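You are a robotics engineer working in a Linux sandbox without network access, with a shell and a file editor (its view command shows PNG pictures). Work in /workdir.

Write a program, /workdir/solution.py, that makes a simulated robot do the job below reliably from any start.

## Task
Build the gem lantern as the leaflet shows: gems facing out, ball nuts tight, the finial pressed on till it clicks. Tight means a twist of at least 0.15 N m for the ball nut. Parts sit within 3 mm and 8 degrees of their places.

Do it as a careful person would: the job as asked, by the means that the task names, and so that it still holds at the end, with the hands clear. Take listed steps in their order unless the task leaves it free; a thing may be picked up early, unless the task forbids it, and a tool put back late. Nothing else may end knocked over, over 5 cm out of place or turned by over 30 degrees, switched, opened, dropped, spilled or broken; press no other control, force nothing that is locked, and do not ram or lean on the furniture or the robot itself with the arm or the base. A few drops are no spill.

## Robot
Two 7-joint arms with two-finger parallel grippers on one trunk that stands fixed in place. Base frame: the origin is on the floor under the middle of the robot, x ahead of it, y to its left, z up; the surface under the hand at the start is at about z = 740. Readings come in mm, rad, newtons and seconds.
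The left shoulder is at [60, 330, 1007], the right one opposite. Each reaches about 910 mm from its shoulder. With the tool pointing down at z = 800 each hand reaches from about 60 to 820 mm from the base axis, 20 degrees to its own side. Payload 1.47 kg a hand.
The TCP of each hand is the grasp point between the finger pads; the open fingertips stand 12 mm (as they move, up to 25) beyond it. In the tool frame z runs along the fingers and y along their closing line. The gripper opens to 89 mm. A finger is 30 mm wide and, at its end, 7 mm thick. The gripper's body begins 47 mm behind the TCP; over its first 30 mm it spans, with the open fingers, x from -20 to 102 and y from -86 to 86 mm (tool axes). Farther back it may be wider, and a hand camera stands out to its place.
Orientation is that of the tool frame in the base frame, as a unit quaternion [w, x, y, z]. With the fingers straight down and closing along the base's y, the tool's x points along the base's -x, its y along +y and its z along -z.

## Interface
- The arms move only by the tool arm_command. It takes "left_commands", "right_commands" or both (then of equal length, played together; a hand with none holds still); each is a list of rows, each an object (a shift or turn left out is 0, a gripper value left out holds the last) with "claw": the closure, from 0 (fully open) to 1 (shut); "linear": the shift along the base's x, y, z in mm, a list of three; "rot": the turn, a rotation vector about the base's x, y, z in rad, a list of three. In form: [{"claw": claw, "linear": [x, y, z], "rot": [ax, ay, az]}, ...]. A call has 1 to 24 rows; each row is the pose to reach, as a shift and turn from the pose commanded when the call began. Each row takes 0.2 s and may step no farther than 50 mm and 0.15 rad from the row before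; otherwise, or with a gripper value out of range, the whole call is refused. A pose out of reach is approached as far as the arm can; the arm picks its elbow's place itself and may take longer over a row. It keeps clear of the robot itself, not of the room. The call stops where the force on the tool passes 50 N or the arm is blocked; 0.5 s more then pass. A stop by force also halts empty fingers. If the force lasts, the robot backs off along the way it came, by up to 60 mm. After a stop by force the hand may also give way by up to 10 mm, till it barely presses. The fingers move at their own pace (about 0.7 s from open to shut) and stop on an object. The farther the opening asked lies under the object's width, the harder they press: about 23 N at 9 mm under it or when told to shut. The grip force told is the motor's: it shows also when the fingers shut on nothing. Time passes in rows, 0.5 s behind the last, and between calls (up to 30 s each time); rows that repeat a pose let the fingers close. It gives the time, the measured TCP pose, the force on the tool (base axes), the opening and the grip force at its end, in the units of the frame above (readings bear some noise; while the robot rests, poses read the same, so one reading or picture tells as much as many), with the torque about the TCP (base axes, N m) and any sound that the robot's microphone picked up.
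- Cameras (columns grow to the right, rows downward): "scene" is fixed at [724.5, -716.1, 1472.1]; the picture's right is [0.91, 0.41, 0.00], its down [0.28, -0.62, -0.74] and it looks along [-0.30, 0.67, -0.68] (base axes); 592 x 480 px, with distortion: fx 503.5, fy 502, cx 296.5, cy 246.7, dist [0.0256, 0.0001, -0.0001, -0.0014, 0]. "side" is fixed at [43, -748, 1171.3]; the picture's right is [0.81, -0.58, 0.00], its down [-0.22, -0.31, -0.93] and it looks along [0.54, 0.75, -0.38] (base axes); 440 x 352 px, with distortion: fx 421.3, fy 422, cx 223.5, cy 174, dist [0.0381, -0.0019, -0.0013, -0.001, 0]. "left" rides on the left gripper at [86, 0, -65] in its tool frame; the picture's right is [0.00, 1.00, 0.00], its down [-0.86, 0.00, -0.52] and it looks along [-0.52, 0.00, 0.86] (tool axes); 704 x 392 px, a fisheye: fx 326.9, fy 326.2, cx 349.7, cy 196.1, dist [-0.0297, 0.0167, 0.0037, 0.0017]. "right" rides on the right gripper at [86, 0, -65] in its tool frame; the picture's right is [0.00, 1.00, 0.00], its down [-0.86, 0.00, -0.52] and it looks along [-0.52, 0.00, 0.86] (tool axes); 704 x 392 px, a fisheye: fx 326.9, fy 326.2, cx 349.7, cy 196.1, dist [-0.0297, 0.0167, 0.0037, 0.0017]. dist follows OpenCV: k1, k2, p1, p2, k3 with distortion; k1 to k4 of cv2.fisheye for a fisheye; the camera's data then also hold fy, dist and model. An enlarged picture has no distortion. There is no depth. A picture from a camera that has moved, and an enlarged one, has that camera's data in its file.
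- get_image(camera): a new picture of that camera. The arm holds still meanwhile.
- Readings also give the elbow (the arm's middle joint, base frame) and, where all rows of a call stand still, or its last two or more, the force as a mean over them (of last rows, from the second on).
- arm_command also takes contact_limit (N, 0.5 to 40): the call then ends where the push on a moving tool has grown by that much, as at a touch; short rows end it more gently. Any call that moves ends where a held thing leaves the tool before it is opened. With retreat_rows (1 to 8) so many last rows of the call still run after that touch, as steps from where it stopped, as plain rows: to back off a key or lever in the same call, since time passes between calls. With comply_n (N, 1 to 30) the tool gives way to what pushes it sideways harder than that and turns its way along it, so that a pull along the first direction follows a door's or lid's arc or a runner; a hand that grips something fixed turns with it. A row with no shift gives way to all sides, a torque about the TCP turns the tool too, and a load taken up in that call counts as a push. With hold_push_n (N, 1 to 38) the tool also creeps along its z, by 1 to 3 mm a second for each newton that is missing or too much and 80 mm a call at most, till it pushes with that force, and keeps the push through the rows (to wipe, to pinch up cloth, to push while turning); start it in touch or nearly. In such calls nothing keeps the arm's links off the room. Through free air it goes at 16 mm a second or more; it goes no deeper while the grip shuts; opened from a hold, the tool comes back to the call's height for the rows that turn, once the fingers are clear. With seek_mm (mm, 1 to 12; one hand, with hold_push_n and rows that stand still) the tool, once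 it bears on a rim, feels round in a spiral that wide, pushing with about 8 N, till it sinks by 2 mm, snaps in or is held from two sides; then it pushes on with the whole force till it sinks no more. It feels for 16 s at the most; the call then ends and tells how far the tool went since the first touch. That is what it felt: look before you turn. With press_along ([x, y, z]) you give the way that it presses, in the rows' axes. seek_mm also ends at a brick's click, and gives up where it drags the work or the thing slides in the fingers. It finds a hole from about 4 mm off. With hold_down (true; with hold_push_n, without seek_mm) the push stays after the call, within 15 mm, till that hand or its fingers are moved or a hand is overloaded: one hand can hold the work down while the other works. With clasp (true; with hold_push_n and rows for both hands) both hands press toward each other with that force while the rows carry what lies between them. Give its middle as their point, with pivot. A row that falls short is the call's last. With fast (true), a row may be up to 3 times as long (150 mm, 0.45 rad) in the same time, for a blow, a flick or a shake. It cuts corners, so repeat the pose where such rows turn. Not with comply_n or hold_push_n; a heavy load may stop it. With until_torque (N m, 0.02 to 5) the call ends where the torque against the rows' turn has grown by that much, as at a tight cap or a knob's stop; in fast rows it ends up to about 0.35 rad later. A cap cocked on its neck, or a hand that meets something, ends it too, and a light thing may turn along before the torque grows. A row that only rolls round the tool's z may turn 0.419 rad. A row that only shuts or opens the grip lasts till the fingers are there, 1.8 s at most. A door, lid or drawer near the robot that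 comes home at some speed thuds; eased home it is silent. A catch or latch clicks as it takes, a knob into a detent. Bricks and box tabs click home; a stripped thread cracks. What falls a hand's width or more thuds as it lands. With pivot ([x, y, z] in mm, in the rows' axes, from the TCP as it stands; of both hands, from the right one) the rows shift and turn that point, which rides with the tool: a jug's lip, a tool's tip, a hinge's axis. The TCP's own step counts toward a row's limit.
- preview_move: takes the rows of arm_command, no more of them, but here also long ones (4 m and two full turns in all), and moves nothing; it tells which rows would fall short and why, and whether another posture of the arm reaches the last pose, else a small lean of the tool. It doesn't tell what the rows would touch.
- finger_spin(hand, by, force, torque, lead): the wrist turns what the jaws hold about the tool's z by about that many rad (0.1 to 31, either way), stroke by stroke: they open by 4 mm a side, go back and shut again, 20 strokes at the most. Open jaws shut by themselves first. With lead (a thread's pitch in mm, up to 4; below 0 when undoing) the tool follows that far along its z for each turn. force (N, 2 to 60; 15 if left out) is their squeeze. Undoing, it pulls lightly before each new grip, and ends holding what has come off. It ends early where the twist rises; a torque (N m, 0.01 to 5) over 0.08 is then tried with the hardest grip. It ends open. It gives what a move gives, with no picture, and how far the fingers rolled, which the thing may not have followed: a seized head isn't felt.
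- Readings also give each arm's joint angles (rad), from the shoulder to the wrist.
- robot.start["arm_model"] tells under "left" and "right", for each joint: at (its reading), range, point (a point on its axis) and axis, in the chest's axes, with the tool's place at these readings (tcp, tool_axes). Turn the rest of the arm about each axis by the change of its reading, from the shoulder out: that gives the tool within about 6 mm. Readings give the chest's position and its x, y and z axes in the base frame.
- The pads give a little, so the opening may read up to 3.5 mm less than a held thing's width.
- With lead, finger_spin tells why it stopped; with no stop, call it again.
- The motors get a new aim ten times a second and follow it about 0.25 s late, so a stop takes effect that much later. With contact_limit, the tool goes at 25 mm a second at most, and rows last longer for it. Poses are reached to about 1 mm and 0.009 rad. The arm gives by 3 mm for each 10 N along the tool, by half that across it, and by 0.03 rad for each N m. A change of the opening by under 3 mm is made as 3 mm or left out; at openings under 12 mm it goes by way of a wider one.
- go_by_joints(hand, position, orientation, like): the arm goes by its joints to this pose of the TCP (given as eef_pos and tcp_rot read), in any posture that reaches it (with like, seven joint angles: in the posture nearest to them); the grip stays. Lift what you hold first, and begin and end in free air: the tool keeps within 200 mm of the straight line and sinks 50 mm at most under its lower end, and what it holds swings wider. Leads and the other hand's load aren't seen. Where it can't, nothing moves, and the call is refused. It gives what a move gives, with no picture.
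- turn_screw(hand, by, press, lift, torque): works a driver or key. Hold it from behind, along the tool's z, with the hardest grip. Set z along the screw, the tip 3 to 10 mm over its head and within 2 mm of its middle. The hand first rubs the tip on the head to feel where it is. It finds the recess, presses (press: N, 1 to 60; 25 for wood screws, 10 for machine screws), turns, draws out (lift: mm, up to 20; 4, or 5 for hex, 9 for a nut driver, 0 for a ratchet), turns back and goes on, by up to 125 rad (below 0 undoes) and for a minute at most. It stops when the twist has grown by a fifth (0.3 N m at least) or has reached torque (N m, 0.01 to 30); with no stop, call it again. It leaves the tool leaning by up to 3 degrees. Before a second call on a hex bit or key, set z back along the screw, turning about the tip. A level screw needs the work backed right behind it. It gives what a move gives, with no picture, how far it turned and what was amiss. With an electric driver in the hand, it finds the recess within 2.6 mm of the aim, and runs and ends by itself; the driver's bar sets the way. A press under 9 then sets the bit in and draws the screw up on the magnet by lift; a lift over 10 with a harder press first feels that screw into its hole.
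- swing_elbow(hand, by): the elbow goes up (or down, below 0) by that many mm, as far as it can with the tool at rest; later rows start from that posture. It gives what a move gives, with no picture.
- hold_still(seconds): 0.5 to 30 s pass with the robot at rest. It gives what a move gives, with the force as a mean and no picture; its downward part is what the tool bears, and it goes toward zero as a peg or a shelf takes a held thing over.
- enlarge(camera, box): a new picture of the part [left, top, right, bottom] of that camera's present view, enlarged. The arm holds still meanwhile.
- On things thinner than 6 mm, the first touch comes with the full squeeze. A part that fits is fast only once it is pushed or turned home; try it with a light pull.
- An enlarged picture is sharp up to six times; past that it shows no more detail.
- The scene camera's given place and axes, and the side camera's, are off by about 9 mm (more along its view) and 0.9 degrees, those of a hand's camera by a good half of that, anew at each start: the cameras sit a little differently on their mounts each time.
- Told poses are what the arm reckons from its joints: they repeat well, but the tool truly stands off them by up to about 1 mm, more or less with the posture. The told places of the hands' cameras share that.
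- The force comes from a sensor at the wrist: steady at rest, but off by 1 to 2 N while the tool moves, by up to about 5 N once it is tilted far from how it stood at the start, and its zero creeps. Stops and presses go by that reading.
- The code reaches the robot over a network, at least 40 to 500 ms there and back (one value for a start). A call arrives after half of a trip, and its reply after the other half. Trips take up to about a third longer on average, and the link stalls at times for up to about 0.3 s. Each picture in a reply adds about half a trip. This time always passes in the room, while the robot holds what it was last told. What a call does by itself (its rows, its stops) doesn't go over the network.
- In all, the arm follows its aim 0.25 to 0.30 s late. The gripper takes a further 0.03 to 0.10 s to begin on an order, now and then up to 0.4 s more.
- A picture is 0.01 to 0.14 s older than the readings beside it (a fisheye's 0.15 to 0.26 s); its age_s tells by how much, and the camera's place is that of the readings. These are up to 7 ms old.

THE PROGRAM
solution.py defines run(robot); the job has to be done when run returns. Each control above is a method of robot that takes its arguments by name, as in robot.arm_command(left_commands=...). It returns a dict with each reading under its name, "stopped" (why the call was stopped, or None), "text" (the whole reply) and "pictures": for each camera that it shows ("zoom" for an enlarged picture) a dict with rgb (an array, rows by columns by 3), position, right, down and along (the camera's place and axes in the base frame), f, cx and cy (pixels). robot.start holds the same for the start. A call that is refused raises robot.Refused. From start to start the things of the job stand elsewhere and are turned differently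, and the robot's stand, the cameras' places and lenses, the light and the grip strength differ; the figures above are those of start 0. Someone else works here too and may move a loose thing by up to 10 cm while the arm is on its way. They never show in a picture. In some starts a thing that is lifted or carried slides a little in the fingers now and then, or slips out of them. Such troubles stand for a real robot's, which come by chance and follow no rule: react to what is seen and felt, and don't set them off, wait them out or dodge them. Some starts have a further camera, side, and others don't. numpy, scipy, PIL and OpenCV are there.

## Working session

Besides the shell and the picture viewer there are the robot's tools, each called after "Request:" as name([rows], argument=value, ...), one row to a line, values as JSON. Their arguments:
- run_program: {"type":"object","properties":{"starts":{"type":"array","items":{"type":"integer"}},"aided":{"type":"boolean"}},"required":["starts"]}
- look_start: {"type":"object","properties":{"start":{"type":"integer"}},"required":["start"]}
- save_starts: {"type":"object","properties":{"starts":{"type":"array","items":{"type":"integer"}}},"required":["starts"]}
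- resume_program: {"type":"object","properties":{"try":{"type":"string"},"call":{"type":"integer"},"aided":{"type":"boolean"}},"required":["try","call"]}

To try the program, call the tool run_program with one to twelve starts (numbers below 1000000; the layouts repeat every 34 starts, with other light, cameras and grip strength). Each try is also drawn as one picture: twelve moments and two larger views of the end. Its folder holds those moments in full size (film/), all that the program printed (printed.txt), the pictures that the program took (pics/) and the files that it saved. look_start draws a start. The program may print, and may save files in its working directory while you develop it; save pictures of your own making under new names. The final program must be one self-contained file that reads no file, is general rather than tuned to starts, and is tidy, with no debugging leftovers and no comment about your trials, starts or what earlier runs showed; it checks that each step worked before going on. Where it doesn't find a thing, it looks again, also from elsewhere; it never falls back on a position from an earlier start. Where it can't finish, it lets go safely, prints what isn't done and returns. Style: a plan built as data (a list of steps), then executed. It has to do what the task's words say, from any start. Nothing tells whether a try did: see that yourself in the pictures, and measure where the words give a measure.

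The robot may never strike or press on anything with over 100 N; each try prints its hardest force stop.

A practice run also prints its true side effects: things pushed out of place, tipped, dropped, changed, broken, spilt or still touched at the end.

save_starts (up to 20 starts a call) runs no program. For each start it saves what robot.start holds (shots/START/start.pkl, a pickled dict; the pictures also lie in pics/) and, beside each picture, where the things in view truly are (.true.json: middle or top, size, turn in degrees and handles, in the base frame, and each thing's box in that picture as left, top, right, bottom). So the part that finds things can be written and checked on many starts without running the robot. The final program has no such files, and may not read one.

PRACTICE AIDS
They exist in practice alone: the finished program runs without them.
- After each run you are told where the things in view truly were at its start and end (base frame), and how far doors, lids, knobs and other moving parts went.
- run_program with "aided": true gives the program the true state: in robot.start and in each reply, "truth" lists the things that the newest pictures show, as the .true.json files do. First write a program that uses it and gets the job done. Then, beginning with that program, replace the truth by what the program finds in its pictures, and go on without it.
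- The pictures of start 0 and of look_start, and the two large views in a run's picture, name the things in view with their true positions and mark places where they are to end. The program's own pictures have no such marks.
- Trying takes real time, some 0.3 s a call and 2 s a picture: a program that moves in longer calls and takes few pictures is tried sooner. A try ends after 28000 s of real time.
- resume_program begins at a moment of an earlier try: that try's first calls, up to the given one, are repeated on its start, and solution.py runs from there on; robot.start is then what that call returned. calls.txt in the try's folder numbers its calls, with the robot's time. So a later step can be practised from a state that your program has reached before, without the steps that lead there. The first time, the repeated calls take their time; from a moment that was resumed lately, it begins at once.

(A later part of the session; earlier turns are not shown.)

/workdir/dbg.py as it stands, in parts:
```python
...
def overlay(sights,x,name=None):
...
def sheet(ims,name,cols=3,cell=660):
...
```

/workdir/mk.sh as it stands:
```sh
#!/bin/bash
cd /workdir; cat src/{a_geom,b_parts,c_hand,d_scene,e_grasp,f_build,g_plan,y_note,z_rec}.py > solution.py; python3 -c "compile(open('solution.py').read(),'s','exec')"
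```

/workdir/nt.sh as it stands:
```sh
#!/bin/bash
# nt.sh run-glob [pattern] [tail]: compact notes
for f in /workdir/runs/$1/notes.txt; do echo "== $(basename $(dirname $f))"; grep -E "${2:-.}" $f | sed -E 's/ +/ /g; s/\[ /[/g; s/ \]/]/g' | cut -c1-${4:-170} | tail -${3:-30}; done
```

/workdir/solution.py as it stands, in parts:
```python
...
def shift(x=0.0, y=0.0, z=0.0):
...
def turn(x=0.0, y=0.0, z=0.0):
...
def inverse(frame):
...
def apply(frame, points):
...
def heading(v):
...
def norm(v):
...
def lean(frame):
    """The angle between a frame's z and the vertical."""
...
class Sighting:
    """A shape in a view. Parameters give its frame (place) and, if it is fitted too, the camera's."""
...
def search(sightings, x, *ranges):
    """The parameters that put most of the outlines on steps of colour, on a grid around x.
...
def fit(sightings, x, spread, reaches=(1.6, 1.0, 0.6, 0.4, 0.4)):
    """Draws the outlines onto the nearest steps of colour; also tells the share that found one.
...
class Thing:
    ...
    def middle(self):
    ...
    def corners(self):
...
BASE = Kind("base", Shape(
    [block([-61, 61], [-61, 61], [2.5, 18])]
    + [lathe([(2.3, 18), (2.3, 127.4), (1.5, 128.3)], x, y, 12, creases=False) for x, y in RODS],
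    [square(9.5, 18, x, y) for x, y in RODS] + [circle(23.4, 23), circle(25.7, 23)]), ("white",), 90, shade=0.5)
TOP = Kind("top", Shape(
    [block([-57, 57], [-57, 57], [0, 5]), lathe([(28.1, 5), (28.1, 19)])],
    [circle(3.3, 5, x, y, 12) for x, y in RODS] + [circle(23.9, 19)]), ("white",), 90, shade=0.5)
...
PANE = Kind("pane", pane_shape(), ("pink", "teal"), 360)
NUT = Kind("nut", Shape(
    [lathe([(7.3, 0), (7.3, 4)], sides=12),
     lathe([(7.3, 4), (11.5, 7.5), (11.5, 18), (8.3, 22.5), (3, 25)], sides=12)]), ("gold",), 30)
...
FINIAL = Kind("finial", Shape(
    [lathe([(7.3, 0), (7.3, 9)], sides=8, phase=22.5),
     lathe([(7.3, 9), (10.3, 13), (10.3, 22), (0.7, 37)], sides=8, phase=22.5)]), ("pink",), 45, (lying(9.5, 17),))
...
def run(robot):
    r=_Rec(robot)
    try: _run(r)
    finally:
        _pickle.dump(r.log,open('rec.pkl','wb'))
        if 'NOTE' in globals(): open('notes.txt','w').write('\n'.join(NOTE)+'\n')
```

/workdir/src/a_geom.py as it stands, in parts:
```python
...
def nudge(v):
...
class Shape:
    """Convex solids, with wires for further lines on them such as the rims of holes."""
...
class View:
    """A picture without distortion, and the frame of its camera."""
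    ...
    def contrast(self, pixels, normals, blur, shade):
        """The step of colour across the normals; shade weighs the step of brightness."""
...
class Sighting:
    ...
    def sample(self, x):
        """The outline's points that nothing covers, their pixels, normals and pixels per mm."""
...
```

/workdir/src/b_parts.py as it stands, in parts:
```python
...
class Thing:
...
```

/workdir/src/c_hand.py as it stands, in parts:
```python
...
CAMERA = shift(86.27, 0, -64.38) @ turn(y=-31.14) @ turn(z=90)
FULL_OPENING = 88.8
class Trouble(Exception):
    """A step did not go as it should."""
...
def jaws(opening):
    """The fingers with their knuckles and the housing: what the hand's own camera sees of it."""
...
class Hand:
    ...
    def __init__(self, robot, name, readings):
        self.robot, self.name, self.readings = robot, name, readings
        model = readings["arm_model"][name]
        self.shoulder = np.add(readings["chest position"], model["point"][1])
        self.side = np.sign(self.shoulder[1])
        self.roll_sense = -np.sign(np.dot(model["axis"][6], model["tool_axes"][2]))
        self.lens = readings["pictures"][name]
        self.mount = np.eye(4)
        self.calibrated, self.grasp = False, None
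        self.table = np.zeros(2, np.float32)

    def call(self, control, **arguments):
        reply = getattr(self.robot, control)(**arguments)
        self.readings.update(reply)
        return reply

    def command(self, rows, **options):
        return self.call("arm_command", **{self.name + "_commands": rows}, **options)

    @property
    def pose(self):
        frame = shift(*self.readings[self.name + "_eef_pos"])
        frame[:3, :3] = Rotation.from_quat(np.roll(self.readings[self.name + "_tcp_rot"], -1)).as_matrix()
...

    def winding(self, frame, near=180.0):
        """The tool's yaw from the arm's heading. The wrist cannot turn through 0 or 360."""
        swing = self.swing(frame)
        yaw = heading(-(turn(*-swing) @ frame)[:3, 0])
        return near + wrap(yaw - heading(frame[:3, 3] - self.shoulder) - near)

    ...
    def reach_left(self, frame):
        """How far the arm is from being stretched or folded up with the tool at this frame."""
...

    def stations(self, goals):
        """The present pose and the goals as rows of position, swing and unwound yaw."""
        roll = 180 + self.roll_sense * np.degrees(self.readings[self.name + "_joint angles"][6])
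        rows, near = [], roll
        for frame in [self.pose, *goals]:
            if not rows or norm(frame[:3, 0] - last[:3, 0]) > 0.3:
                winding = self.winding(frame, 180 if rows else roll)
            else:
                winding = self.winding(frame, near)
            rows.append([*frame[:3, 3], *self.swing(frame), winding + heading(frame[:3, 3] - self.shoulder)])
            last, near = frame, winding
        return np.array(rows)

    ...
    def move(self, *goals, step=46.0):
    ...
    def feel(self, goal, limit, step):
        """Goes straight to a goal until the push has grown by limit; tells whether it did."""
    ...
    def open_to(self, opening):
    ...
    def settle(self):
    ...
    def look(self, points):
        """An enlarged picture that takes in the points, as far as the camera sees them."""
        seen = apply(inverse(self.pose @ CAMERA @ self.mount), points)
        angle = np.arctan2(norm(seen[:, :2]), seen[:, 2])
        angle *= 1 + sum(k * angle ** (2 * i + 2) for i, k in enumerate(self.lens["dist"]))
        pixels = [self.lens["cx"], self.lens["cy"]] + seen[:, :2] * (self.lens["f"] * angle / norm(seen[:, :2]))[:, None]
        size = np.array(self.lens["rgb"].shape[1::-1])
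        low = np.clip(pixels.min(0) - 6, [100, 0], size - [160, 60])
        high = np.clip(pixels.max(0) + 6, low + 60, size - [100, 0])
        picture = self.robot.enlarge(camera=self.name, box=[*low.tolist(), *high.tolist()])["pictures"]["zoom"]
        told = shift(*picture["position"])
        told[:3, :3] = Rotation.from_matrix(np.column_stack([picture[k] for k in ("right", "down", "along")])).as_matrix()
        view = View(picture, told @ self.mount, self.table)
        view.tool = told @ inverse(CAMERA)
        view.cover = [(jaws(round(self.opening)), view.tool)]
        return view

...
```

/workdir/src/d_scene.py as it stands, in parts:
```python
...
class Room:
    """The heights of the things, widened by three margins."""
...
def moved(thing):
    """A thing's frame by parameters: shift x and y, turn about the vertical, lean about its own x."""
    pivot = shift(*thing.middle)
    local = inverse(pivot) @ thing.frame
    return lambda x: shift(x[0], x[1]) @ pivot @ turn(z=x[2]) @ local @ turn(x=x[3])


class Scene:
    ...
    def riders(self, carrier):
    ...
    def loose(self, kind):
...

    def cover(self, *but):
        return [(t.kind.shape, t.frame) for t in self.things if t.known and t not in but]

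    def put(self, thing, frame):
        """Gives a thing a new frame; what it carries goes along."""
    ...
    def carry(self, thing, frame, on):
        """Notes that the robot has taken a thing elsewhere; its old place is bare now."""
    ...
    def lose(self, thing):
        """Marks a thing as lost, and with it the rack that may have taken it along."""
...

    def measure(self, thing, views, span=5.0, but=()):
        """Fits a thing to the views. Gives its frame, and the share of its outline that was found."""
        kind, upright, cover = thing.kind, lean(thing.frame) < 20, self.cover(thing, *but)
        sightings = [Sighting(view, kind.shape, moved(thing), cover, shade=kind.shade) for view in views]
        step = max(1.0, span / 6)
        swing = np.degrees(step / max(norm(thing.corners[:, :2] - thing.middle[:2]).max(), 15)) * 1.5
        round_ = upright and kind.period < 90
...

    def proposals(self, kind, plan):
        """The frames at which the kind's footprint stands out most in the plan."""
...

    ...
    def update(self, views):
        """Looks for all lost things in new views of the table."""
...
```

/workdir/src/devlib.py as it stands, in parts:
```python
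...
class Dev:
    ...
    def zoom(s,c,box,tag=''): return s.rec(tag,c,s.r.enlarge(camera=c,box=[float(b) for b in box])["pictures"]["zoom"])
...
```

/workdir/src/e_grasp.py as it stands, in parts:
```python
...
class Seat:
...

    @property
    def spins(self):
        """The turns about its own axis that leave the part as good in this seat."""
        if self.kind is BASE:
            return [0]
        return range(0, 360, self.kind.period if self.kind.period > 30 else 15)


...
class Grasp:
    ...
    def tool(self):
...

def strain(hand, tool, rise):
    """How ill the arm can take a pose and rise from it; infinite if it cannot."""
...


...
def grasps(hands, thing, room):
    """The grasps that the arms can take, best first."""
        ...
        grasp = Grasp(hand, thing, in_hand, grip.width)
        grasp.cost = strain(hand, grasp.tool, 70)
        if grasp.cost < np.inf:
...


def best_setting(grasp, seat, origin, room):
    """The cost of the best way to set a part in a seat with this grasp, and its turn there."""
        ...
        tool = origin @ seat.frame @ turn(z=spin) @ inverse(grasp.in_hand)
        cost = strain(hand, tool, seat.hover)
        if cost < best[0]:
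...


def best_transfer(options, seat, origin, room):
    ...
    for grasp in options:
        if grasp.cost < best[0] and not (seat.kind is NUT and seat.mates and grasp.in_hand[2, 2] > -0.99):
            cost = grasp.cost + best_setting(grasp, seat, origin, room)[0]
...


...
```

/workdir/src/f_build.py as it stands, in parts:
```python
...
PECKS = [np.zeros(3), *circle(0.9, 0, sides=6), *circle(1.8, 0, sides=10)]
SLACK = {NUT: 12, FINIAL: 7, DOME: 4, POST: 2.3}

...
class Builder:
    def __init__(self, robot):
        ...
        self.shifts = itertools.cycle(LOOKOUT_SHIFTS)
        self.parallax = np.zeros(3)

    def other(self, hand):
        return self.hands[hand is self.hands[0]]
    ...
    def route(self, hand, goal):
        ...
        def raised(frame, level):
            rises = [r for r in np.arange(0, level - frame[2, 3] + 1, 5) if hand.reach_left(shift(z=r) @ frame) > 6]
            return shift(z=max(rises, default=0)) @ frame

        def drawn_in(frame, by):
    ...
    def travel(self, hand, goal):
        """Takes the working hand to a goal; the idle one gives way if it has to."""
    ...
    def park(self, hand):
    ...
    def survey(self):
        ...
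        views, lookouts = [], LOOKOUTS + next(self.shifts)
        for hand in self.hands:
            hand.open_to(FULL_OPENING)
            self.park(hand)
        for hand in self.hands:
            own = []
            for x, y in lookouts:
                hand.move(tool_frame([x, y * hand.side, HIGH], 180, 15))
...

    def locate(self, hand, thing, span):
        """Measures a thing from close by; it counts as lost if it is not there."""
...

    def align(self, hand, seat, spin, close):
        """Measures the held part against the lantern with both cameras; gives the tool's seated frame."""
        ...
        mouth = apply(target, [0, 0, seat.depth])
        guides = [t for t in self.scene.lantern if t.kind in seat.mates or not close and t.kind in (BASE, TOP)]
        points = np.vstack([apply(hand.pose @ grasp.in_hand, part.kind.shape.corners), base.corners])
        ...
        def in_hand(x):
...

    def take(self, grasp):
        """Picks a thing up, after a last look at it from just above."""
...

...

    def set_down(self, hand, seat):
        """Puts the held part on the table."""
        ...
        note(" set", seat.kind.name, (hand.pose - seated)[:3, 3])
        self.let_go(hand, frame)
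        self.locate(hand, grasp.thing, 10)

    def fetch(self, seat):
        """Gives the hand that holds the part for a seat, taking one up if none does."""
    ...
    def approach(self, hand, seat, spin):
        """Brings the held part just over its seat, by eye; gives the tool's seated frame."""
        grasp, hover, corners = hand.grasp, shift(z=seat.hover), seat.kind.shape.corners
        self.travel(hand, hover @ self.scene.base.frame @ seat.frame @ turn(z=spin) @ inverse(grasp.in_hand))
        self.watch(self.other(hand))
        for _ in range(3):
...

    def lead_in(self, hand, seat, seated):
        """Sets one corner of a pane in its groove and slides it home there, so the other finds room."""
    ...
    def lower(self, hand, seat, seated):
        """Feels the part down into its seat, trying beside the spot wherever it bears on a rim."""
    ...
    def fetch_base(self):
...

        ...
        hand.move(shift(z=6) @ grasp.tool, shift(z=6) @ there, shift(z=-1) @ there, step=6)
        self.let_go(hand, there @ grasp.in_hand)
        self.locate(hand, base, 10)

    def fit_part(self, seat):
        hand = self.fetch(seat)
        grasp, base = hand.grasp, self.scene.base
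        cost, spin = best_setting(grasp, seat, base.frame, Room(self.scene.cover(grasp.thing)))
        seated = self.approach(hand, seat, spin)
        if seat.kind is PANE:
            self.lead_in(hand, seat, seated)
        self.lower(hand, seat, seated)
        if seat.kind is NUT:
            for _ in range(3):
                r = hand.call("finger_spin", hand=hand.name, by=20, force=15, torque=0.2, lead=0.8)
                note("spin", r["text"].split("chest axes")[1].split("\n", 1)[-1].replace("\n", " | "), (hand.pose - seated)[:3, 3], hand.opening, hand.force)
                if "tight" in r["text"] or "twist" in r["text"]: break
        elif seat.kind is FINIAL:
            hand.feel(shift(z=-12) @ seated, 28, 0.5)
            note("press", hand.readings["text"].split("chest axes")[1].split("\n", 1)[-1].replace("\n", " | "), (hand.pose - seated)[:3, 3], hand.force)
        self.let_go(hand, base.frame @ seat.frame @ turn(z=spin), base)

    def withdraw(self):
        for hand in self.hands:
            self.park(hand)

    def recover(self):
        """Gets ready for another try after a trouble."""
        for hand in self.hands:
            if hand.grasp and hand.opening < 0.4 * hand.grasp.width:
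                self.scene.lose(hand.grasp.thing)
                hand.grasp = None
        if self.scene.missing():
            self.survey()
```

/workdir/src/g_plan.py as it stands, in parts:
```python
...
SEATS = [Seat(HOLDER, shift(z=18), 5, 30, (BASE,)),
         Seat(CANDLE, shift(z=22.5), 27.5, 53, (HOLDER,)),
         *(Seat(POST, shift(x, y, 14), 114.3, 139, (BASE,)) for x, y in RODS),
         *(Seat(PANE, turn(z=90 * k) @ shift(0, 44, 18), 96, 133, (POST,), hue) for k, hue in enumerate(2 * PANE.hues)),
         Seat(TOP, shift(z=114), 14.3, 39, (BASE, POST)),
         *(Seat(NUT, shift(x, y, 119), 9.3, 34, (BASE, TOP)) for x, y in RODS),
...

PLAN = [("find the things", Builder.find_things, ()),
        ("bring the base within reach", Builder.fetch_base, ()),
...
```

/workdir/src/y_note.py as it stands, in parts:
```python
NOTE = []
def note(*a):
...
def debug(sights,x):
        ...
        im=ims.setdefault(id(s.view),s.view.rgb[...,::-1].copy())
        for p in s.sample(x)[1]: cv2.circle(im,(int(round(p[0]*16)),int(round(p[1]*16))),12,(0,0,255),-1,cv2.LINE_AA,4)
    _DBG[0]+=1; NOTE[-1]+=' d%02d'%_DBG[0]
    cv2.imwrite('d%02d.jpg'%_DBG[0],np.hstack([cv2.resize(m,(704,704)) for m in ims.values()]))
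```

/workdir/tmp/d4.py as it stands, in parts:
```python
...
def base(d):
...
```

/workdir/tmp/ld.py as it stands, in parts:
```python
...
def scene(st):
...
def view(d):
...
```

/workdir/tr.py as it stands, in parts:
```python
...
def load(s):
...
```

```bash
cd /workdir && head -3 runs/017_start5/calls.txt | cut -c1-150; sed -n '450,452p' runs/017_start5/calls.txt | cut -c1-150; python3 - <<'E'
import re
def sub(path,pairs):
    s=open(path).read()
    for a,b in pairs:
        assert s.count(a)==1,(path,a,s.count(a))
        s=s.replace(a,b)
    open(path,'w').write(s)
open('/workdir/tmp/ed.py','w').write('''
def sub(path,*pairs):
    path='/workdir/src/'+path; s=open(path).read()
    for a,b in pairs:
        assert s.count(a)==1,(path,a,s.count(a))
        s=s.replace(a,b)
    open(path,'w').write(s)
def fn(path,start,end,new):
    """replace from start marker up to (not including) end marker"""
    path='/workdir/src/'+path; s=open(path).read()
    assert s.count(start)==1,(start,s.count(start))
    i=s.index(start); j=s.index(end,i+len(start)) if end else len(s)
    open(path,'w').write(s[:i]+new+s[j:])
''')
E
cp -r src tmp/src_017 && cd tmp && python3 - <<'E'
from ed import *
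sub('c_hand.py',
('''        self.calibrated, self.grasp = False, None
''','''        self.calibrated, self.grasp, self.heard = False, None, ""
'''),
('''        reply = getattr(self.robot, control)(**arguments)
        self.readings.update(reply)
        return reply
''','''        try:
            reply = getattr(self.robot, control)(**arguments)
        except self.robot.Refused as refusal:
            raise Trouble(f"{control} was refused: {refusal}") from refusal
        self.readings.update(reply)
        self.heard += reply["text"].partition("heard:")[2]
        if self.slipped:
            raise Trouble(f"the {self.grasp.thing.kind.name} slipped out of the fingers")
        return reply
'''),
('''    def winding(self''','''    @property
    def slipped(self):
        return bool(self.grasp) and self.opening < self.grasp.width - 5

    def winding(self'''),
('''    def stations(self''','''    def raised(self, frame, by):
        """The frame raised by that much, or as far as the arm reaches."""
        rises = [rise for rise in np.arange(by, 0, -4) if self.reach_left(shift(z=rise) @ frame) > 6]
        return shift(z=max(rises, default=0)) @ frame

    def stations(self'''),
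('''self.robot.enlarge(camera=self.name, box=[*low.tolist(), *high.tolist()])''','''self.call("enlarge", camera=self.name, box=[*low.tolist(), *high.tolist()])'''),
('''        seen = apply(inverse(self.pose @ CAMERA @ self.mount), points)
''','''        seen = apply(inverse(self.pose @ CAMERA @ self.mount), points)
'''))
sub('d_scene.py',
('''    """A thing's frame by parameters: shift x and y, turn about the vertical, lean about its own x."""''',
 '''    """A thing's frame by parameters: a shift, a turn about the vertical, and turns about its own x and y."""'''),
('shift(x[0], x[1]) @ pivot @ turn(z=x[2]) @ local @ turn(x=x[3])','shift(*x[:3]) @ pivot @ turn(z=x[3]) @ local @ turn(*x[4:6])'),
('''    def cover(self, *but):''','''    def occupant(self, seat):
        place = self.base.frame @ seat.frame
        parts = [t for t in self.riders(self.base) if t.kind is seat.kind and t.known]
        return next((part for part in parts if norm((part.frame - place)[:3, 3]) < 15), None)

    def cover(self, *but):'''))
fn('d_scene.py','    def measure(self','    def proposals','''    def measure(self, thing, views, span=5.0, level=0.0):
        """Fits a thing to the views. Gives its frame, and the share of its outline that was found.

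        It may be off by span to the side, and by level in height.
        """
        kind, upright, cover = thing.kind, lean(thing.frame) < 20, self.cover(thing)
        sightings = [Sighting(view, kind.shape, moved(thing), cover, shade=kind.shade) for view in views]
        step = max(1.0, span / 6)
        swing = np.degrees(step / max(norm(thing.corners[:, :2] - thing.middle[:2]).max(), 15)) * 1.5
        round_, leaning = upright and kind.period < 90, upright and kind is PANE
        x = search(sightings, np.zeros(6), (0, span, step), (1, span, step), (3, 0 if round_ else 3 * swing, swing),
                   (4, 4 * leaning * (span > 4), 2))
        spread = [5, 5, level, 0 if round_ else 10, 2 * leaning, 0]
        x, share = fit(sightings, x, spread, (1.5 * step, 1.2, 0.8, 0.5, 0.4))
        return moved(thing)(x), share

''')
fn('e_grasp.py','''    @property
    def rise(self)''','def strain','''    def rise(self, tool):
        """How far the open hand has to rise from this frame to be well clear of the thing."""
        tips = apply(tool, jaws(round(self.opening)).corners)[:, 2].min()
        return apply(tool @ self.in_hand, self.thing.kind.shape.corners)[:, 2].max() + 25 - tips

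    @property
    def above(self):
        return self.hand.raised(self.tool, self.rise(self.tool))


''')
sub('e_grasp.py',
('strain(hand, tool, seat.hover)','strain(hand, tool, max(seat.hover, grasp.rise(tool) - 8))'),
('strain(hand, grasp.tool, 70)','strain(hand, grasp.tool, grasp.rise(grasp.tool))'),
(' and not (seat.kind is NUT and seat.mates and grasp.in_hand[2, 2] > -0.99)',''))
sub('f_build.py',
('SLACK = {NUT: 12,','SLACK = {NUT: 7.8,'),
('''        self.parallax = np.zeros(3)
''','''        self.parallax = np.zeros(3)
        self.latest = None
'''),
('''            rises = [r for r in np.arange(0, level - frame[2, 3] + 1, 5) if hand.reach_left(shift(z=r) @ frame) > 6]
            return shift(z=max(rises, default=0)) @ frame
''','''            return hand.raised(frame, level - frame[2, 3])
'''),
('''        for hand in self.hands:
            hand.open_to(FULL_OPENING)
            self.park(hand)
        for hand in self.hands:
            own = []
''','''        for hand in self.hands:
            self.park(hand)
        for hand in [hand for hand in self.hands if not hand.grasp]:
            own = []
            hand.open_to(FULL_OPENING)
'''),
('''guides = [t for t in self.scene.lantern if t.kind in seat.mates or not close and t.kind in (BASE, TOP)]''',
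 '''kinds = seat.mates if close else (*seat.mates, BASE, TOP)
        guides = [thing for thing in self.scene.lantern if thing.kind in kinds and thing is not part]'''))
fn('f_build.py','    def locate(self','    def align(','''    def locate(self, hand, thing, span, views=()):
        """Measures a thing from close by, also in earlier views; it counts as lost if it is not there."""
        hand.settle()
        views = [*views, hand.look(thing.corners)]
        frame, share = self.scene.measure(thing, views, span, level=1.5)
        note("see", thing.kind.name, hand.name, frame[:3, 3], (frame - thing.frame)[:3, 3], lean(frame), share)
        debug([Sighting(view, thing.kind.shape, lambda x: frame, self.scene.cover(thing)) for view in views[-1:]], None)
        if share < 0.45:
            self.scene.lose(thing)
            raise Trouble(f"the {thing.kind.name} is no longer where it was")
        self.scene.put(thing, frame)
        return views

    def face(self, grasp):
        """Looks at a pane from the side that its gems should be on; gives that view."""
        hand, pane, views = grasp.hand, grasp.thing, []
        for aside in (-60, 85):
            goal = hand.raised(shift(*aside * pane.frame[:3, 1]) @ grasp.above, 25)
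            if hand.reach_left(goal) < 6: continue
            self.travel(hand, goal)
            hand.settle()
            views = [hand.look(pane.corners)]
        return views

''')
fn('f_build.py','    def take(self','    def set_down','''    def reach_for(self, grasp):
        """Brings the open fingers round a thing, by eye."""
        hand, thing = grasp.hand, grasp.thing
        hand.open_to(grasp.opening)
        views = self.face(grasp) if thing.kind is PANE else []
        self.travel(hand, grasp.above)
        views = self.locate(hand, thing, 10, views)[:-1]
        hand.move(shift(z=-15) @ grasp.above)
        if hand.feel(shift(z=3) @ grasp.tool, 5, 4):
            hand.move(grasp.above)
            raise Trouble(f"the fingers met something on their way to the {thing.kind.name}")
        self.locate(hand, thing, 3, views)
        hand.move(grasp.tool)

    def take(self, grasp):
        hand = grasp.hand
        self.reach_for(grasp)
        hand.open_to(grasp.width - 10)
        note(" grip", hand.opening, hand.force, hand.readings[hand.name + "_grasp_force"], 180 - lean(hand.pose))
        if not -4 < hand.opening - grasp.width < 2.5:
            hand.open_to(grasp.opening)
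            raise Trouble(f"the fingers did not close on the {grasp.thing.kind.name}")
        hand.grasp = self.latest = grasp

    def let_go(self, hand):
        """Opens the hand and lifts it off the part."""
        grasp, hand.grasp = hand.grasp, None
        hand.open_to(hand.opening + 12)
        hand.move(hand.raised(hand.pose, grasp.rise(hand.pose)))

''')
sub('f_build.py',
('''        self.let_go(hand, frame)
''','''        self.scene.carry(grasp.thing, frame, None)
        self.let_go(hand)
'''),
('''        self.let_go(hand, there @ grasp.in_hand)
''','''        self.scene.carry(base, there @ grasp.in_hand, None)
        self.let_go(hand)
'''),
('''        self.travel(hand, hover @ self.scene.base.frame @ seat.frame @ turn(z=spin) @ inverse(grasp.in_hand))
''','''        place = self.scene.base.frame @ seat.frame @ turn(z=spin)
        self.travel(hand, hover @ place @ inverse(grasp.in_hand))
        self.scene.carry(grasp.thing, place, self.scene.base)
'''))
fn('f_build.py','    def fit_part(self','    def withdraw','''    def fit_part(self, seat):
        """Sets a part in its seat, unless it has come to be there, and sees that it is."""
        if self.latest and self.latest.hand.grasp or not self.scene.occupant(seat):
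            hand = self.fetch(seat)
            grasp = hand.grasp
            cost, spin = best_setting(grasp, seat, self.scene.base.frame, Room(self.scene.cover(grasp.thing)))
            seated = self.approach(hand, seat, spin)
            if seat.kind is PANE:
                self.lead_in(hand, seat, seated)
            self.lower(hand, seat, seated)
            if seat.kind in (NUT, FINIAL):
                grasp.thing.frame = shift(z=hand.pose[2, 3] - seated[2, 3]) @ grasp.thing.frame
            self.let_go(hand)
        else:
            self.travel(self.latest.hand, self.latest.above)
        self.inspect(self.latest.hand, self.latest.thing)

    def inspect(self, hand, part):
        """Sees that a part of the lantern is where it belongs."""
        place = part.frame
        self.locate(hand, part, 3)
        miss, part.frame = norm((part.frame - place)[:3, 3]), place
        if miss > 6:
            self.scene.lose(part)
            raise Trouble(f"the {part.kind.name} is not in its place")

    def upright_grasp(self, seat):
        """The best grasp from straight above on the part in a seat."""
        part = self.scene.occupant(seat)
        options = [g for g in grasps(self.hands, part, Room(self.scene.cover(part))) if lean(g.tool) > 175]
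        if not options:
            raise Trouble(f"the {seat.kind.name} is out of reach")
        return min(options, key=lambda g: g.cost + 0.5 * (g.hand is not self.latest.hand)
                   + 0.3 * norm(g.tool[:3, 0] - g.hand.pose[:3, 0]))

    def tighten(self, seat):
        """Runs a nut down its rod till the twist rises, and sees that it lies on the top."""
        self.fit_part(seat) if not self.scene.occupant(seat) else None
        grasp = self.upright_grasp(seat)
        hand, nut = grasp.hand, grasp.thing
        self.reach_for(grasp)
        for _ in range(6):
            before = hand.pose
            reply = hand.call("finger_spin", hand=hand.name, by=15, force=15, torque=0.25, lead=0.8)
            note("spin", reply["text"].split("chest axes")[1].split("\\n", 1)[-1].replace("\\n", " | "), (hand.pose - before)[:3, 3], hand.opening, hand.force, hand.winding(before), hand.winding(hand.pose))
            self.locate(hand, nut, 3)
            if "rose to the torque" in reply["text"]:
                break
            hand.move(shift(*(nut.frame - hand.pose @ grasp.in_hand)[:3, 3]) @ hand.pose)
        hand.move(hand.raised(hand.pose, grasp.rise(hand.pose)))
        if "rose to the torque" not in reply["text"]:
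            raise Trouble("the nut does not get tight")
        note(" nut z", (inverse(self.scene.base.frame) @ nut.frame)[:3, 3])
        nut.frame = self.scene.base.frame @ seat.frame @ turn(z=heading((inverse(self.scene.base.frame) @ nut.frame)[:3, 0]))

    def press(self, seat):
        """Pushes the finial down, harder each time, till it is heard to click."""
        self.fit_part(seat) if not self.scene.occupant(seat) else None
        grasp = self.upright_grasp(seat)
        hand = grasp.hand
        self.take(grasp)
        start, hand.heard = hand.pose, ""
        for push in (15, 25, 36):
            hand.feel(shift(z=-18) @ start, push, 0.8)
            note("press", push, hand.heard, (hand.pose - start)[:3, 3], hand.force)
            if "snap" in hand.heard or "click" in hand.heard:
                break
        self.let_go(hand)
        self.locate(hand, grasp.thing, 3)
        if "snap" not in hand.heard and "click" not in hand.heard:
            raise Trouble("the finial does not click")

''')
sub('f_build.py',('if hand.grasp and hand.opening < 0.4 * hand.grasp.width:','if hand.slipped:'))
fn('g_plan.py','PLAN = [','TRIES','''FASTENINGS = {NUT: ("tighten", Builder.tighten), FINIAL: ("press home", Builder.press)}

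PLAN = [("find the things", Builder.find_things, ()),
        ("bring the base within reach", Builder.fetch_base, ()),
        *((f"{verb} a {seat.kind.name}", action, (seat,)) for seat in SEATS
          for verb, action in [("fit", Builder.fit_part), FASTENINGS.get(seat.kind, (None, None))] if action),
        ("take the hands away", Builder.withdraw, ())]
''')
E
cat > /workdir/src/z_rec.py <<'E'


import pickle as _pickle, time as _time, base64 as _b64, zlib as _zlib, traceback as _tb
class _Rec:
    def __init__(s,robot):
        s._r=robot; s.start=robot.start; s.Refused=robot.Refused; s.log=[('start',{},s._strip(robot.start))]
    def _strip(s,r):
        r=dict(r); r['pictures']={c:{k:(v if k!='rgb' else v.shape) for k,v in p.items()} for c,p in (r.get('pictures') or {}).items()}; return r
    def __getattr__(s,name):
        def f(**kw):
            try: r=getattr(s._r,name)(**kw)
            except s._r.Refused as e: s.log.append((name,kw,str(e))); raise
            s.log.append((name,kw,s._strip(r))); return r
        return f
def _state(b):
    T=b.scene.things; g=lambda q:q and (b.hands.index(q.hand),T.index(q.thing),q.in_hand.copy(),q.width)
    return dict(things=[(t.kind.name,t.frame.copy(),T.index(t.on) if t.on else None,t.lost,t.hue) for t in T],bare=np.packbits(b.scene.bare),
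        hands=[(h.mount.copy(),h.table.copy(),g(h.grasp)) for h in b.hands],parallax=b.parallax.copy(),latest=g(b.latest))
def _restore(b,st):
    T=b.scene.things; g=lambda q:q and Grasp(b.hands[q[0]],T[q[1]],q[2],q[3])
    for t,(n,f,on,lost,hue) in zip(T,st['things']): t.frame=f.copy(); t.on=None if on is None else T[on]; t.lost=lost; t.hue=hue
    b.scene.bare=np.unpackbits(st['bare'])[:b.scene.bare.size].reshape(b.scene.bare.shape)
    for h,(m,tb,q) in zip(b.hands,st['hands']): h.mount=m; h.table[:]=tb; h.calibrated=True; h.grasp=g(q)
    b.parallax=st['parallax']; b.latest=g(st.get('latest'))
_run=run; _carry=carry_out; _STEPS=[]; _RESUME=None; _FIRST=0
def carry_out(builder,action,arguments):
    _STEPS.append((len(builder.hands[0].robot.log)-1,_state(builder),_FIRST+len(_STEPS))); note('STEP',_STEPS[-1][2],_STEPS[-1][0],action.__name__,round(_time.process_time()))
    return _carry(builder,action,arguments)
def run(robot):
    global _FIRST
    r=_Rec(robot)
    if _RESUME:
        _FIRST,last,start,st=_pickle.loads(_zlib.decompress(_b64.b64decode(_RESUME)))
        r.start={**start,**robot.start,'pictures':{c:dict(p,rgb=np.zeros(p['rgb'],np.uint8)) for c,p in start['pictures'].items()}}
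        r.log[0]=('start',{},r._strip(r.start))
        PLAN[:]=PLAN[_FIRST:last]; init=Builder.__init__
        def again(b,robot): init(b,robot); _restore(b,st)
        Builder.__init__=again
    try: _run(r)
    except Exception: note('CRASH',_tb.format_exc()); raise
    finally:
        _pickle.dump(r.log,open('rec.pkl','wb')); _pickle.dump(_STEPS,open('steps.pkl','wb'))
        if 'NOTE' in globals(): open('notes.txt','w').write('\n'.join(NOTE)+'\n')
E
cat > /workdir/res.py <<'E'
# res.py run step [last] [as_step]: appends the state before that step to solution.py; prints the call to resume at
import sys,pickle,glob,zlib,base64,os
d=glob.glob('/workdir/runs/'+sys.argv[1])[0]; k=int(sys.argv[2]); last=int(sys.argv[3]) if len(sys.argv)>3 else 99
if os.path.exists(d+'/steps.pkl'): call,st=[(c,s) for c,s,i in pickle.load(open(d+'/steps.pkl','rb')) if i==k][0]
else: call,st=pickle.load(open(d+'/cap.pkl','rb'))['steps'][k]
start=pickle.load(open(d+'/rec.pkl','rb'))[0][2]
first=int(sys.argv[4]) if len(sys.argv)>4 else k
open('/workdir/solution.py','a').write('\n_RESUME=%r\n'%base64.b64encode(zlib.compress(pickle.dumps((first,last,start,st)))))
print(os.path.basename(d),'call',call)
E
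cd /workdir && sed -i 's/for p in s.sample(x)\[1\]/for p in s.sample(x)[1]/; s/cv2.resize(m,(704,704))/cv2.resize(m,(704*m.shape[1]\/\/m.shape[0],704))/; s/d%02d/d%03d/g' src/y_note.py && ./mk.sh && python3 res.py 017_start5 8; python3 - <<'E'
import pickle
L=pickle.load(open('/workdir/runs/017_start5/rec.pkl','rb')); print(L[429][2].keys(), repr(L[429][2]['text'])[:200])
E
```

```text
1 0.9 s arm_command
2 1.9 s arm_command
3 2.7 s arm_command
450 745.2 s arm_command
451 746.0 s arm_command
452 747.9 s arm_command
017_start5 call 276
dict_keys(['stopped', 'text', '0.91 times; it has an f, cx and cy of its own', 'pictures']) '0.91 times; it has an f, cx and cy of its own'
```

Request:
resume_program(try="017_start5", call=276)

```text
start 5: the program ran to its end; ended at 1034 s after 264 calls; force stops 0; side effects: ln nut is still touched; picture: runs/018_start5/film.png
truly, at the start (base frame, mm): lantern base middle [422.0, 86.0, 804.0], turned -179.0 degrees; grooved post middle [507.0, 442.0, 802.0], turned -109.0 degrees; gem pane middle [427.0, 267.0, 793.0], turned -88.0 degrees; grooved post middle [556.0, 425.0, 802.0], turned -109.0 degrees; gem pane middle [475.0, 268.0, 793.0], turned -88.0 degrees; grooved post middle [605.0, 407.0, 802.0], turned -109.0 degrees; gem pane middle [571.0, 271.0, 793.0], turned -88.0 degrees; grooved post middle [654.0, 390.0, 802.0], turned -109.0 degrees; gem pane middle [523.0, 270.0, 793.0], turned -88.0 degrees; votive holder middle [621.0, 10.0, 756.0], turned -164.0 degrees; votive candle middle [583.0, -217.0, 779.0], turned 83.0 degrees; lantern top middle [434.0, -53.0, 749.0], turned 178.0 degrees; lantern dome middle [378.0, -349.0, 762.0], turned 43.0 degrees; ball nut middle [456.0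, -245.0, 752.0], turned -122.0 degrees; ball nut middle [587.0, -86.0, 752.0], turned -152.0 degrees; ball nut middle [392.0, -188.0, 752.0], turned -160.0 degrees
truly, at the end (base frame, mm): lantern base middle [422.0, 88.0, 804.0], turned -178.0 degrees; grooved post middle [380.0, 42.0, 804.0], turned -179.0 degrees; gem pane middle [424.0, 42.0, 805.0], turned 2.0 degrees; grooved post middle [377.0, 130.0, 804.0], turned -87.0 degrees; gem pane middle [378.0, 87.0, 805.0], turned -88.0 degrees; grooved post middle [465.0, 134.0, 804.0], turned -88.0 degrees; gem pane middle [422.0, 133.0, 805.0], turned -178.0 degrees; grooved post middle [468.0, 45.0, 804.0], turned -178.0 degrees; gem pane middle [469.0, 88.0, 805.0], turned 92.0 degrees; votive holder middle [422.0, 88.0, 774.0], turned 167.0 degrees; votive candle middle [422.0, 89.0, 801.0], turned 115.0 degrees; lantern top middle [423.0, 88.0, 863.0], turned -88.0 degrees; lantern dome middle [378.0, -349.0, 762.0], turned 43.0 degrees; ball nut middle [456.0, -245.0, 752.0], turned -122.0 degrees; ball nut middle [377.0, 130.0, 905.0], turned -121.0 degrees; ball nut middle [465.0, 133.0, 871.0], turned -137.0 degrees
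Not done: fit a nut: the nut is not seen in the fingers.
```

```bash
cd /workdir && ./nt.sh 018_start5 . 90 150
```

```text
== 018_start5
STEP 8 0 fit_part 1
plan pane 2.55 left None
see pane left [574.41 272.66 746.59] [0.1 0.86 0.59] 2.1 0.92 d001
see pane left [574.39 272.7 746.79] [-0.02 0.04 0.2] 2.17 0.91 d002
 grip 5.5 [-0.1 -0.2 0.5] 26.9 2.11
 align [0.5 0.6 1.36 -0.09 -0.02 0.06 -1.27 -0.22 -0.84 -0.05 -0.05 0. 0.31 1.73 0.69] [0.86 0.69 0.82 0.88] d003
 close [-0.38 0.01 0.64 0. 0. 0.04 -0.34 -0.02 -0.01 -0.02 0.03 0. 0.83 -0.47 1.33] [0.89 0.94 0.9 0.97] d004
 down pane [0. 0.] [0.7 -0.3 0.06] [-0.1 -0.1 2.4]
see pane left [421.31 130.58 757.82] [-0.42 -1.14 -0.18] 0.26 0.99 d005
STEP 9 38 fit_part 10
plan pane 2.87 left None
see pane left [478.12 269.57 746.26] [-0.23 0.48 0.26] 2.14 0.92 d006
see pane left [478.02 269.49 746.37] [-0.1 -0.08 0.11] 2.11 0.9 d007
 grip 5.5 [1. 0. 0.1] 26.6 1.81
 align [-1.28 -0.2 0.95 0.08 0.03 -0.14 1.34 0.17 -0.04 -0.2 -0.28 0. -1.6 2.35 -0.61] [0.94 0.74 0.8 0.89] d008
 close [0.27 -0.3 0.13 0. 0. -0.21 -0.01 -0.06 -0.06 0.01 0.01 0. -1.98 2.76 -1.55] [0.91 0.96 0.88 0.96] d009
 down pane [0. 0.] [0.74 0.06 0.2] [-0.3 0. 2.9]
see pane left [379.01 87.53 757.99] [1.62 0.93 -0.01] 0.81 0.95 d010
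STEP 10 75 fit_part 20
plan pane 1.76 left None
see pane left [429.84 268.16 746.27] [-0.53 0.43 0.27] 2.44 0.89 d011
see pane left [429.8 268.52 745.91] [-0.04 0.35 -0.36] 2.31 0.91 d012
 grip 5.5 [0.5 -0.3 0.3] 26.4 2.22
 align [1.21 -0.08 1.37 0.04 -0.01 0.07 1.98 0.07 1.44 0.11 0.05 0. -0.23 1.9 0.26] [0.97 0.69 0.82 0.91] d013
 close [0.09 -0.28 0.83 0. 0. 0.07 -0.02 -0.01 0.28 0. 0.12 0. 0.03 1.23 0.21] [0.97 0.92 0.88 0.97] d014
 down pane [0. 0.] [-0.11 -0.44 -0.07] [0. 0. 2.7]
see pane left [423. 43.12 758.06] [-0.42 -0.23 0.06] 0.63 0.98 d015
STEP 11 113 fit_part 30
plan pane 2.3 left None
see pane left [525.25 270.86 746.87] [-1.08 0.42 0.87] 2.5 0.89 d016
see pane left [525.69 271.2 746.06] [0.44 0.34 -0.81] 2.49 0.89 d017
 grip 5.5 [-0.9 -0.7 0.3] 27.6 2.76
 align [0.04 0.86 1.06 0.16 -0.01 -0.06 3.73 0.06 0.08 0.1 -0.27 0. -0.24 3.09 -0.2] [0.73 0.76 0.81 0.88] d018
 close [-0.17 -0.24 0.6 0. 0. -0.1 -0.94 0.04 -0.29 -0.02 -0.03 0. -0.33 2.29 -0.06] [0.78 0.88 0.84 0.97] d019
 down pane [0. 0.] [0.27 -0.25 -0.27] [-0.2 -0.4 2.5]
see pane left [466.25 87. 757.99] [-0.32 -2.07 -0.01] 0.29 0.97 d020
STEP 12 151 fit_part 40
plan top 0.67 left None
see top left [433.65 -52.93 740.58] [-0.93 -0.71 0.58] 0.0 0.88 d021
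see top left [433.76 -53.02 740.49] [0.11 -0.09 -0.09] 0.0 0.88 d022
 grip 54.0 [-0.4 -0.3 0.5] 27.2 0.47
 align [0.16 -1.3 1.08 0.19 0.04 -0.05 0.02 -0.1 -0.37 0.3 0.23 -0.02 -0.1 2.07 -0.44] [0.85 0.83 0.82 0.88] d023
 close [0.02 0.41 0.84 0. 0. 0.02 -0.02 -0. -0.04 0.03 -0.05 0.01 -0.11 2.45 -0.62] [0.8 0.82 0.86 0.9] d024
 down top [0. 0.] [0.27 0. -0.27] [-0.5 -0.9 2.5]
see top left [422.5 87.29 854.25] [-0.25 0.35 0.25] 0.0 0.85 d025
STEP 13 184 fit_part 49
plan nut 3.12 left None
see nut left [391.92 -188. 740.28] [-0.61 -0.46 0.28] 0.0 1.0 d026
see nut left [391.83 -188.07 740.99] [-0.09 -0.07 0.71] 0.0 1.0 d027
 grip 22.3 [-0.1 -0.7 0.4] 25.2 15.18
 align [-0.35 0.29 -0.61 0.01 0.12 0.2 0.44 0.12 -0.12 -0.01 -0.3 0.74 0.04 0.49 -0.43] [0.94 0.92 0.59 0.83] d028
 close [-0.04 0.06 -0.02 0. 0. -0.05 0.01 0.01 -0.03 0. -0.12 0.02 -0.09 0.31 0.13] [0.97 0.96 0.66 0.83] d029
 down nut [0. 0.] [-0.88 0.3 5.28] [-3.2 -0.3 3.]
see nut left [464.67 132.47 863.85] [-0.92 0.47 -0.43] 0.0 1.0 d030
STEP 14 214 tighten 67
see nut left [464.88 132.56 864.13] [-0.71 0.56 -0.15] 0.0 0.94 d031
see nut left [465.02 132.66 864.45] [0.14 0.1 0.33] 0.0 0.93 d032
spin fingers rolled: 14.992 | strokes: 6 [-0.4 -1.5 -1.8] 34.8 [-0.2 0. -0.4] 236.85 97.78
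see nut left [464.47 132.65 862.82] [-0.55 -0.02 -1.64] 0.0 1.0 d033
spin fingers rolled: 14.992 | strokes: 6 [1.4 0.4 -2.4] 34.3 [0. 0.1 -0.1] 97.75 137.37
see nut left [465.02 132.51 861.37] [0.55 -0.14 -1.44] 0.0 0.93 d034
spin fingers rolled: 7.61 | strokes: 5 | stopped: the twist at the wrist rose to the torque asked for [-0.3 1.2 -0.6] 34.3 [0.1 0.4 -0.1] 137.46 52.39
see nut left [464.1 133.91 860.21] [-0.92 1.4 -1.16] 0.0 0.99 d035
 nut z [42.54 45.94 120.21]
STEP 15 235 fit_part 70
plan nut 3.21 left None
see nut left [586.91 -85.29 740.51] [-1.21 -0.65 0.51] 0.0 1.0 d036
see nut left [586.55 -85.4 740.72] [-0.36 -0.11 0.21] 0.0 1.0 d037
 grip 22.8 [-0.7 0.1 0.9] 27.0 14.82
 align [0.19 0.64 0.47 -0.01 0.1 0.88 -0.45 0.01 -0.19 -0.03 3.64 0.64 -0.07 0.39 0.61] [0.97 0. 0.76 0.86] d038
TROUBLE 1018.7 the nut is not seen in the fingers
 align [0.3 0.56 0.45 -0.02 0.1 0.9 -0.54 0.01 -0.14 -0.03 3.66 0.54 -0.01 0.43 0.44] [0.99 0. 0.78 0.85] d039
TROUBLE 1023.4 the nut is not seen in the fingers
 align [0.3 0.48 0.46 -0.01 0.1 0.88 -0.55 0.01 -0.15 -0.02 3.76 0.46 0.04 0.11 0.71] [0.98 0. 0.78 0.86] d040
TROUBLE 1028.9 the nut is not seen in the fingers
 align [0.44 0.78 0.55 -0.02 0.1 0.89 -0.44 0.02 -0.22 -0.02 3.73 0.53 0.13 0.57 0.65] [0.98 0. 0.78 0.86] d041
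TROUBLE 1034.3 the nut is not seen in the fingers
```

```bash
cd /workdir && python3 - <<'E'
import cv2,numpy as np
d='runs/018_start5/'
ims=[cv2.imread(d+f) for f in ('d038.jpg','d029.jpg')]
h=420
ims=[cv2.resize(m,(m.shape[1]*h//m.shape[0],h),interpolation=cv2.INTER_AREA) for m in ims]
w=max(m.shape[1] for m in ims)
cv2.imwrite('tmp/o.png',np.vstack([np.pad(m,((0,0),(0,w-m.shape[1]),(0,0))) for m in ims]))
E
```

```text
(no output)
```

View /workdir/tmp/o.png

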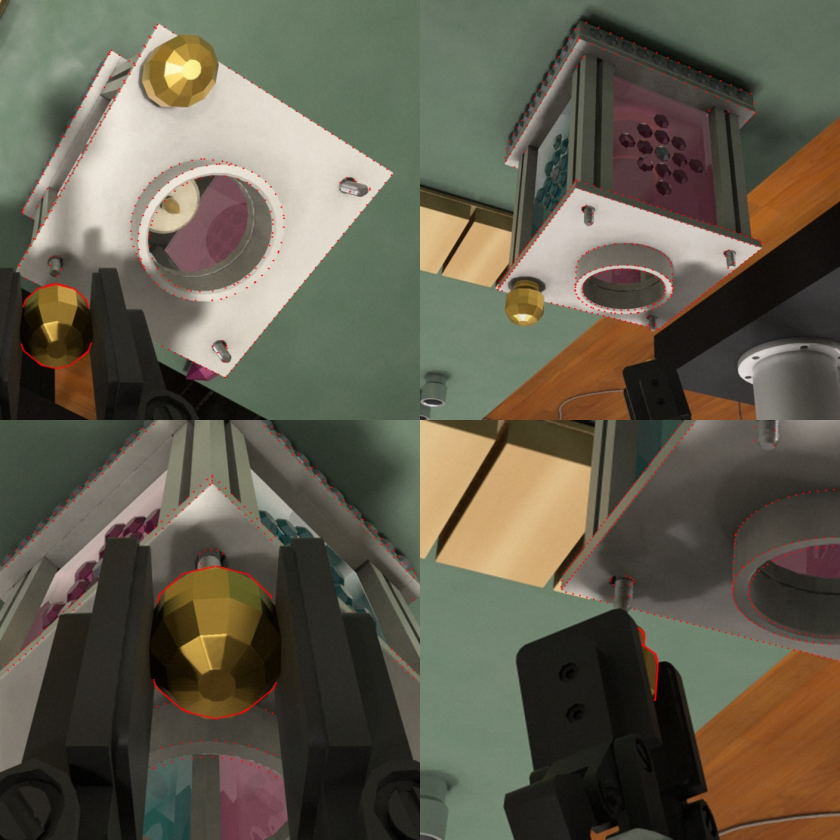

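```bash
cd /workdir && cat >> tmp/ld.py <<'E'
from scipy.spatial.transform import Rotation
import cv2
class Run:
    def __init__(s,run):
        s.dir=glob.glob(f'/workdir/runs/{run}')[0]; s.log=pickle.load(open(s.dir+'/rec.pkl','rb')); s.steps=pickle.load(open(s.dir+'/steps.pkl','rb'))
        files=sorted(glob.glob(s.dir+'/pics/*zoom.png'),key=lambda f:int(f.split('/')[-1].split('_')[0]))
        s.looks=[i for i,(n,k,r) in enumerate(s.log) if n=='enlarge' and not isinstance(r,str)]
        s.file=dict(zip(s.looks,files[-len(s.looks):]))
    def step(s,k): return [(c,st) for c,st,i in s.steps if i==k][0]
    def view(s,i):
        name=s.log[i][1]['camera']; p=s.log[i][2]['pictures']['zoom']; mount,table,_=s.steps[-1][1]['hands'][name=='right']
        told=S.shift(*p['position']); told[:3,:3]=Rotation.from_matrix(np.column_stack([p[k] for k in ('right','down','along')])).as_matrix()
        op=next(s.log[j][2][name+'_gripper_width'] for j in range(i,-1,-1) if isinstance(s.log[j][2],dict) and name+'_gripper_width' in s.log[j][2])
        v=S.View(dict(p,rgb=cv2.imread(s.file[i])[...,::-1]),told@mount,table); v.tool=told@S.inverse(S.CAMERA); v.cover=[(S.jaws(round(op)),v.tool)]; v.name=name
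        return v
E
./mk.sh; cat > tmp/t2.py <<'E'
from ld import *
R=Run('018_start5'); ims=[]
G=S.Shape(S.PANE.shape.solids[1:])
for k in range(8,12):
    c,st=R.step(k); sc=scene(st); L=[i for i in R.looks if i>c][:3]
    back,front,top=[R.view(i) for i in L]
    t=min(sc.loose(S.PANE),key=lambda t:S.norm((t.frame-top.tool)[:2,3]))
    out=[]
    for flip,views in ((0,[front,top]),(180,[back,top]),(0,[back,top]),(180,[front,top])):
        tr=S.Thing(S.PANE,t.frame@S.turn(z=flip)); old=t.frame; t.frame=tr.frame
        f,share=sc.measure(t,views,10,1.5); t.frame=old
        s=[S.Sighting(views[0],G,lambda x:f@S.nudge(x),sc.cover(t))]
        g=S.fit(s,np.zeros(6),[1e-3]*6,(0.4,))[1]
        p,px,n,_=s[0].sample(np.zeros(6)); con=np.median(views[0].contrast(px[:,None]+n[:,None]*np.arange(-2,3)[:,None],n[:,None],1.2,0.25).max(1))
        out.append((round(share,2),round(g,2),round(float(con),3)))
        if len(out)<3: ims+=dbg.overlay([S.Sighting(views[0],S.PANE.shape,lambda x:f,sc.cover(t))],None)
    print(t.hue,out)
dbg.sheet(ims,'/workdir/tmp/o.png',4,330)
E
cd tmp && python3 t2.py
```

```text
pink [(np.float64(0.92), np.float64(0.79), 0.277), (np.float64(0.68), np.float64(0.2), 0.014), (np.float64(0.97), np.float64(0.51), 0.039), (np.float64(0.9), np.float64(0.12), 0.0)]
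teal [(np.float64(0.92), np.float64(0.82), 0.337), (np.float64(0.49), np.float64(0.02), 0.007), (np.float64(0.97), np.float64(0.17), 0.021), (np.float64(0.68), np.float64(0.21), 0.005)]
pink [(np.float64(0.89), np.float64(0.82), 0.348), (np.float64(0.64), np.float64(0.12), 0.011), (np.float64(0.97), np.float64(0.3), 0.024), (np.float64(0.82), np.float64(0.18), 0.0)]
teal [(np.float64(0.89), np.float64(0.78), 0.335), (np.float64(0.63), np.float64(0.18), 0.014), (np.float64(0.96), np.float64(0.56), 0.046), (np.float64(0.78), np.float64(0.15), 0.0)]
```

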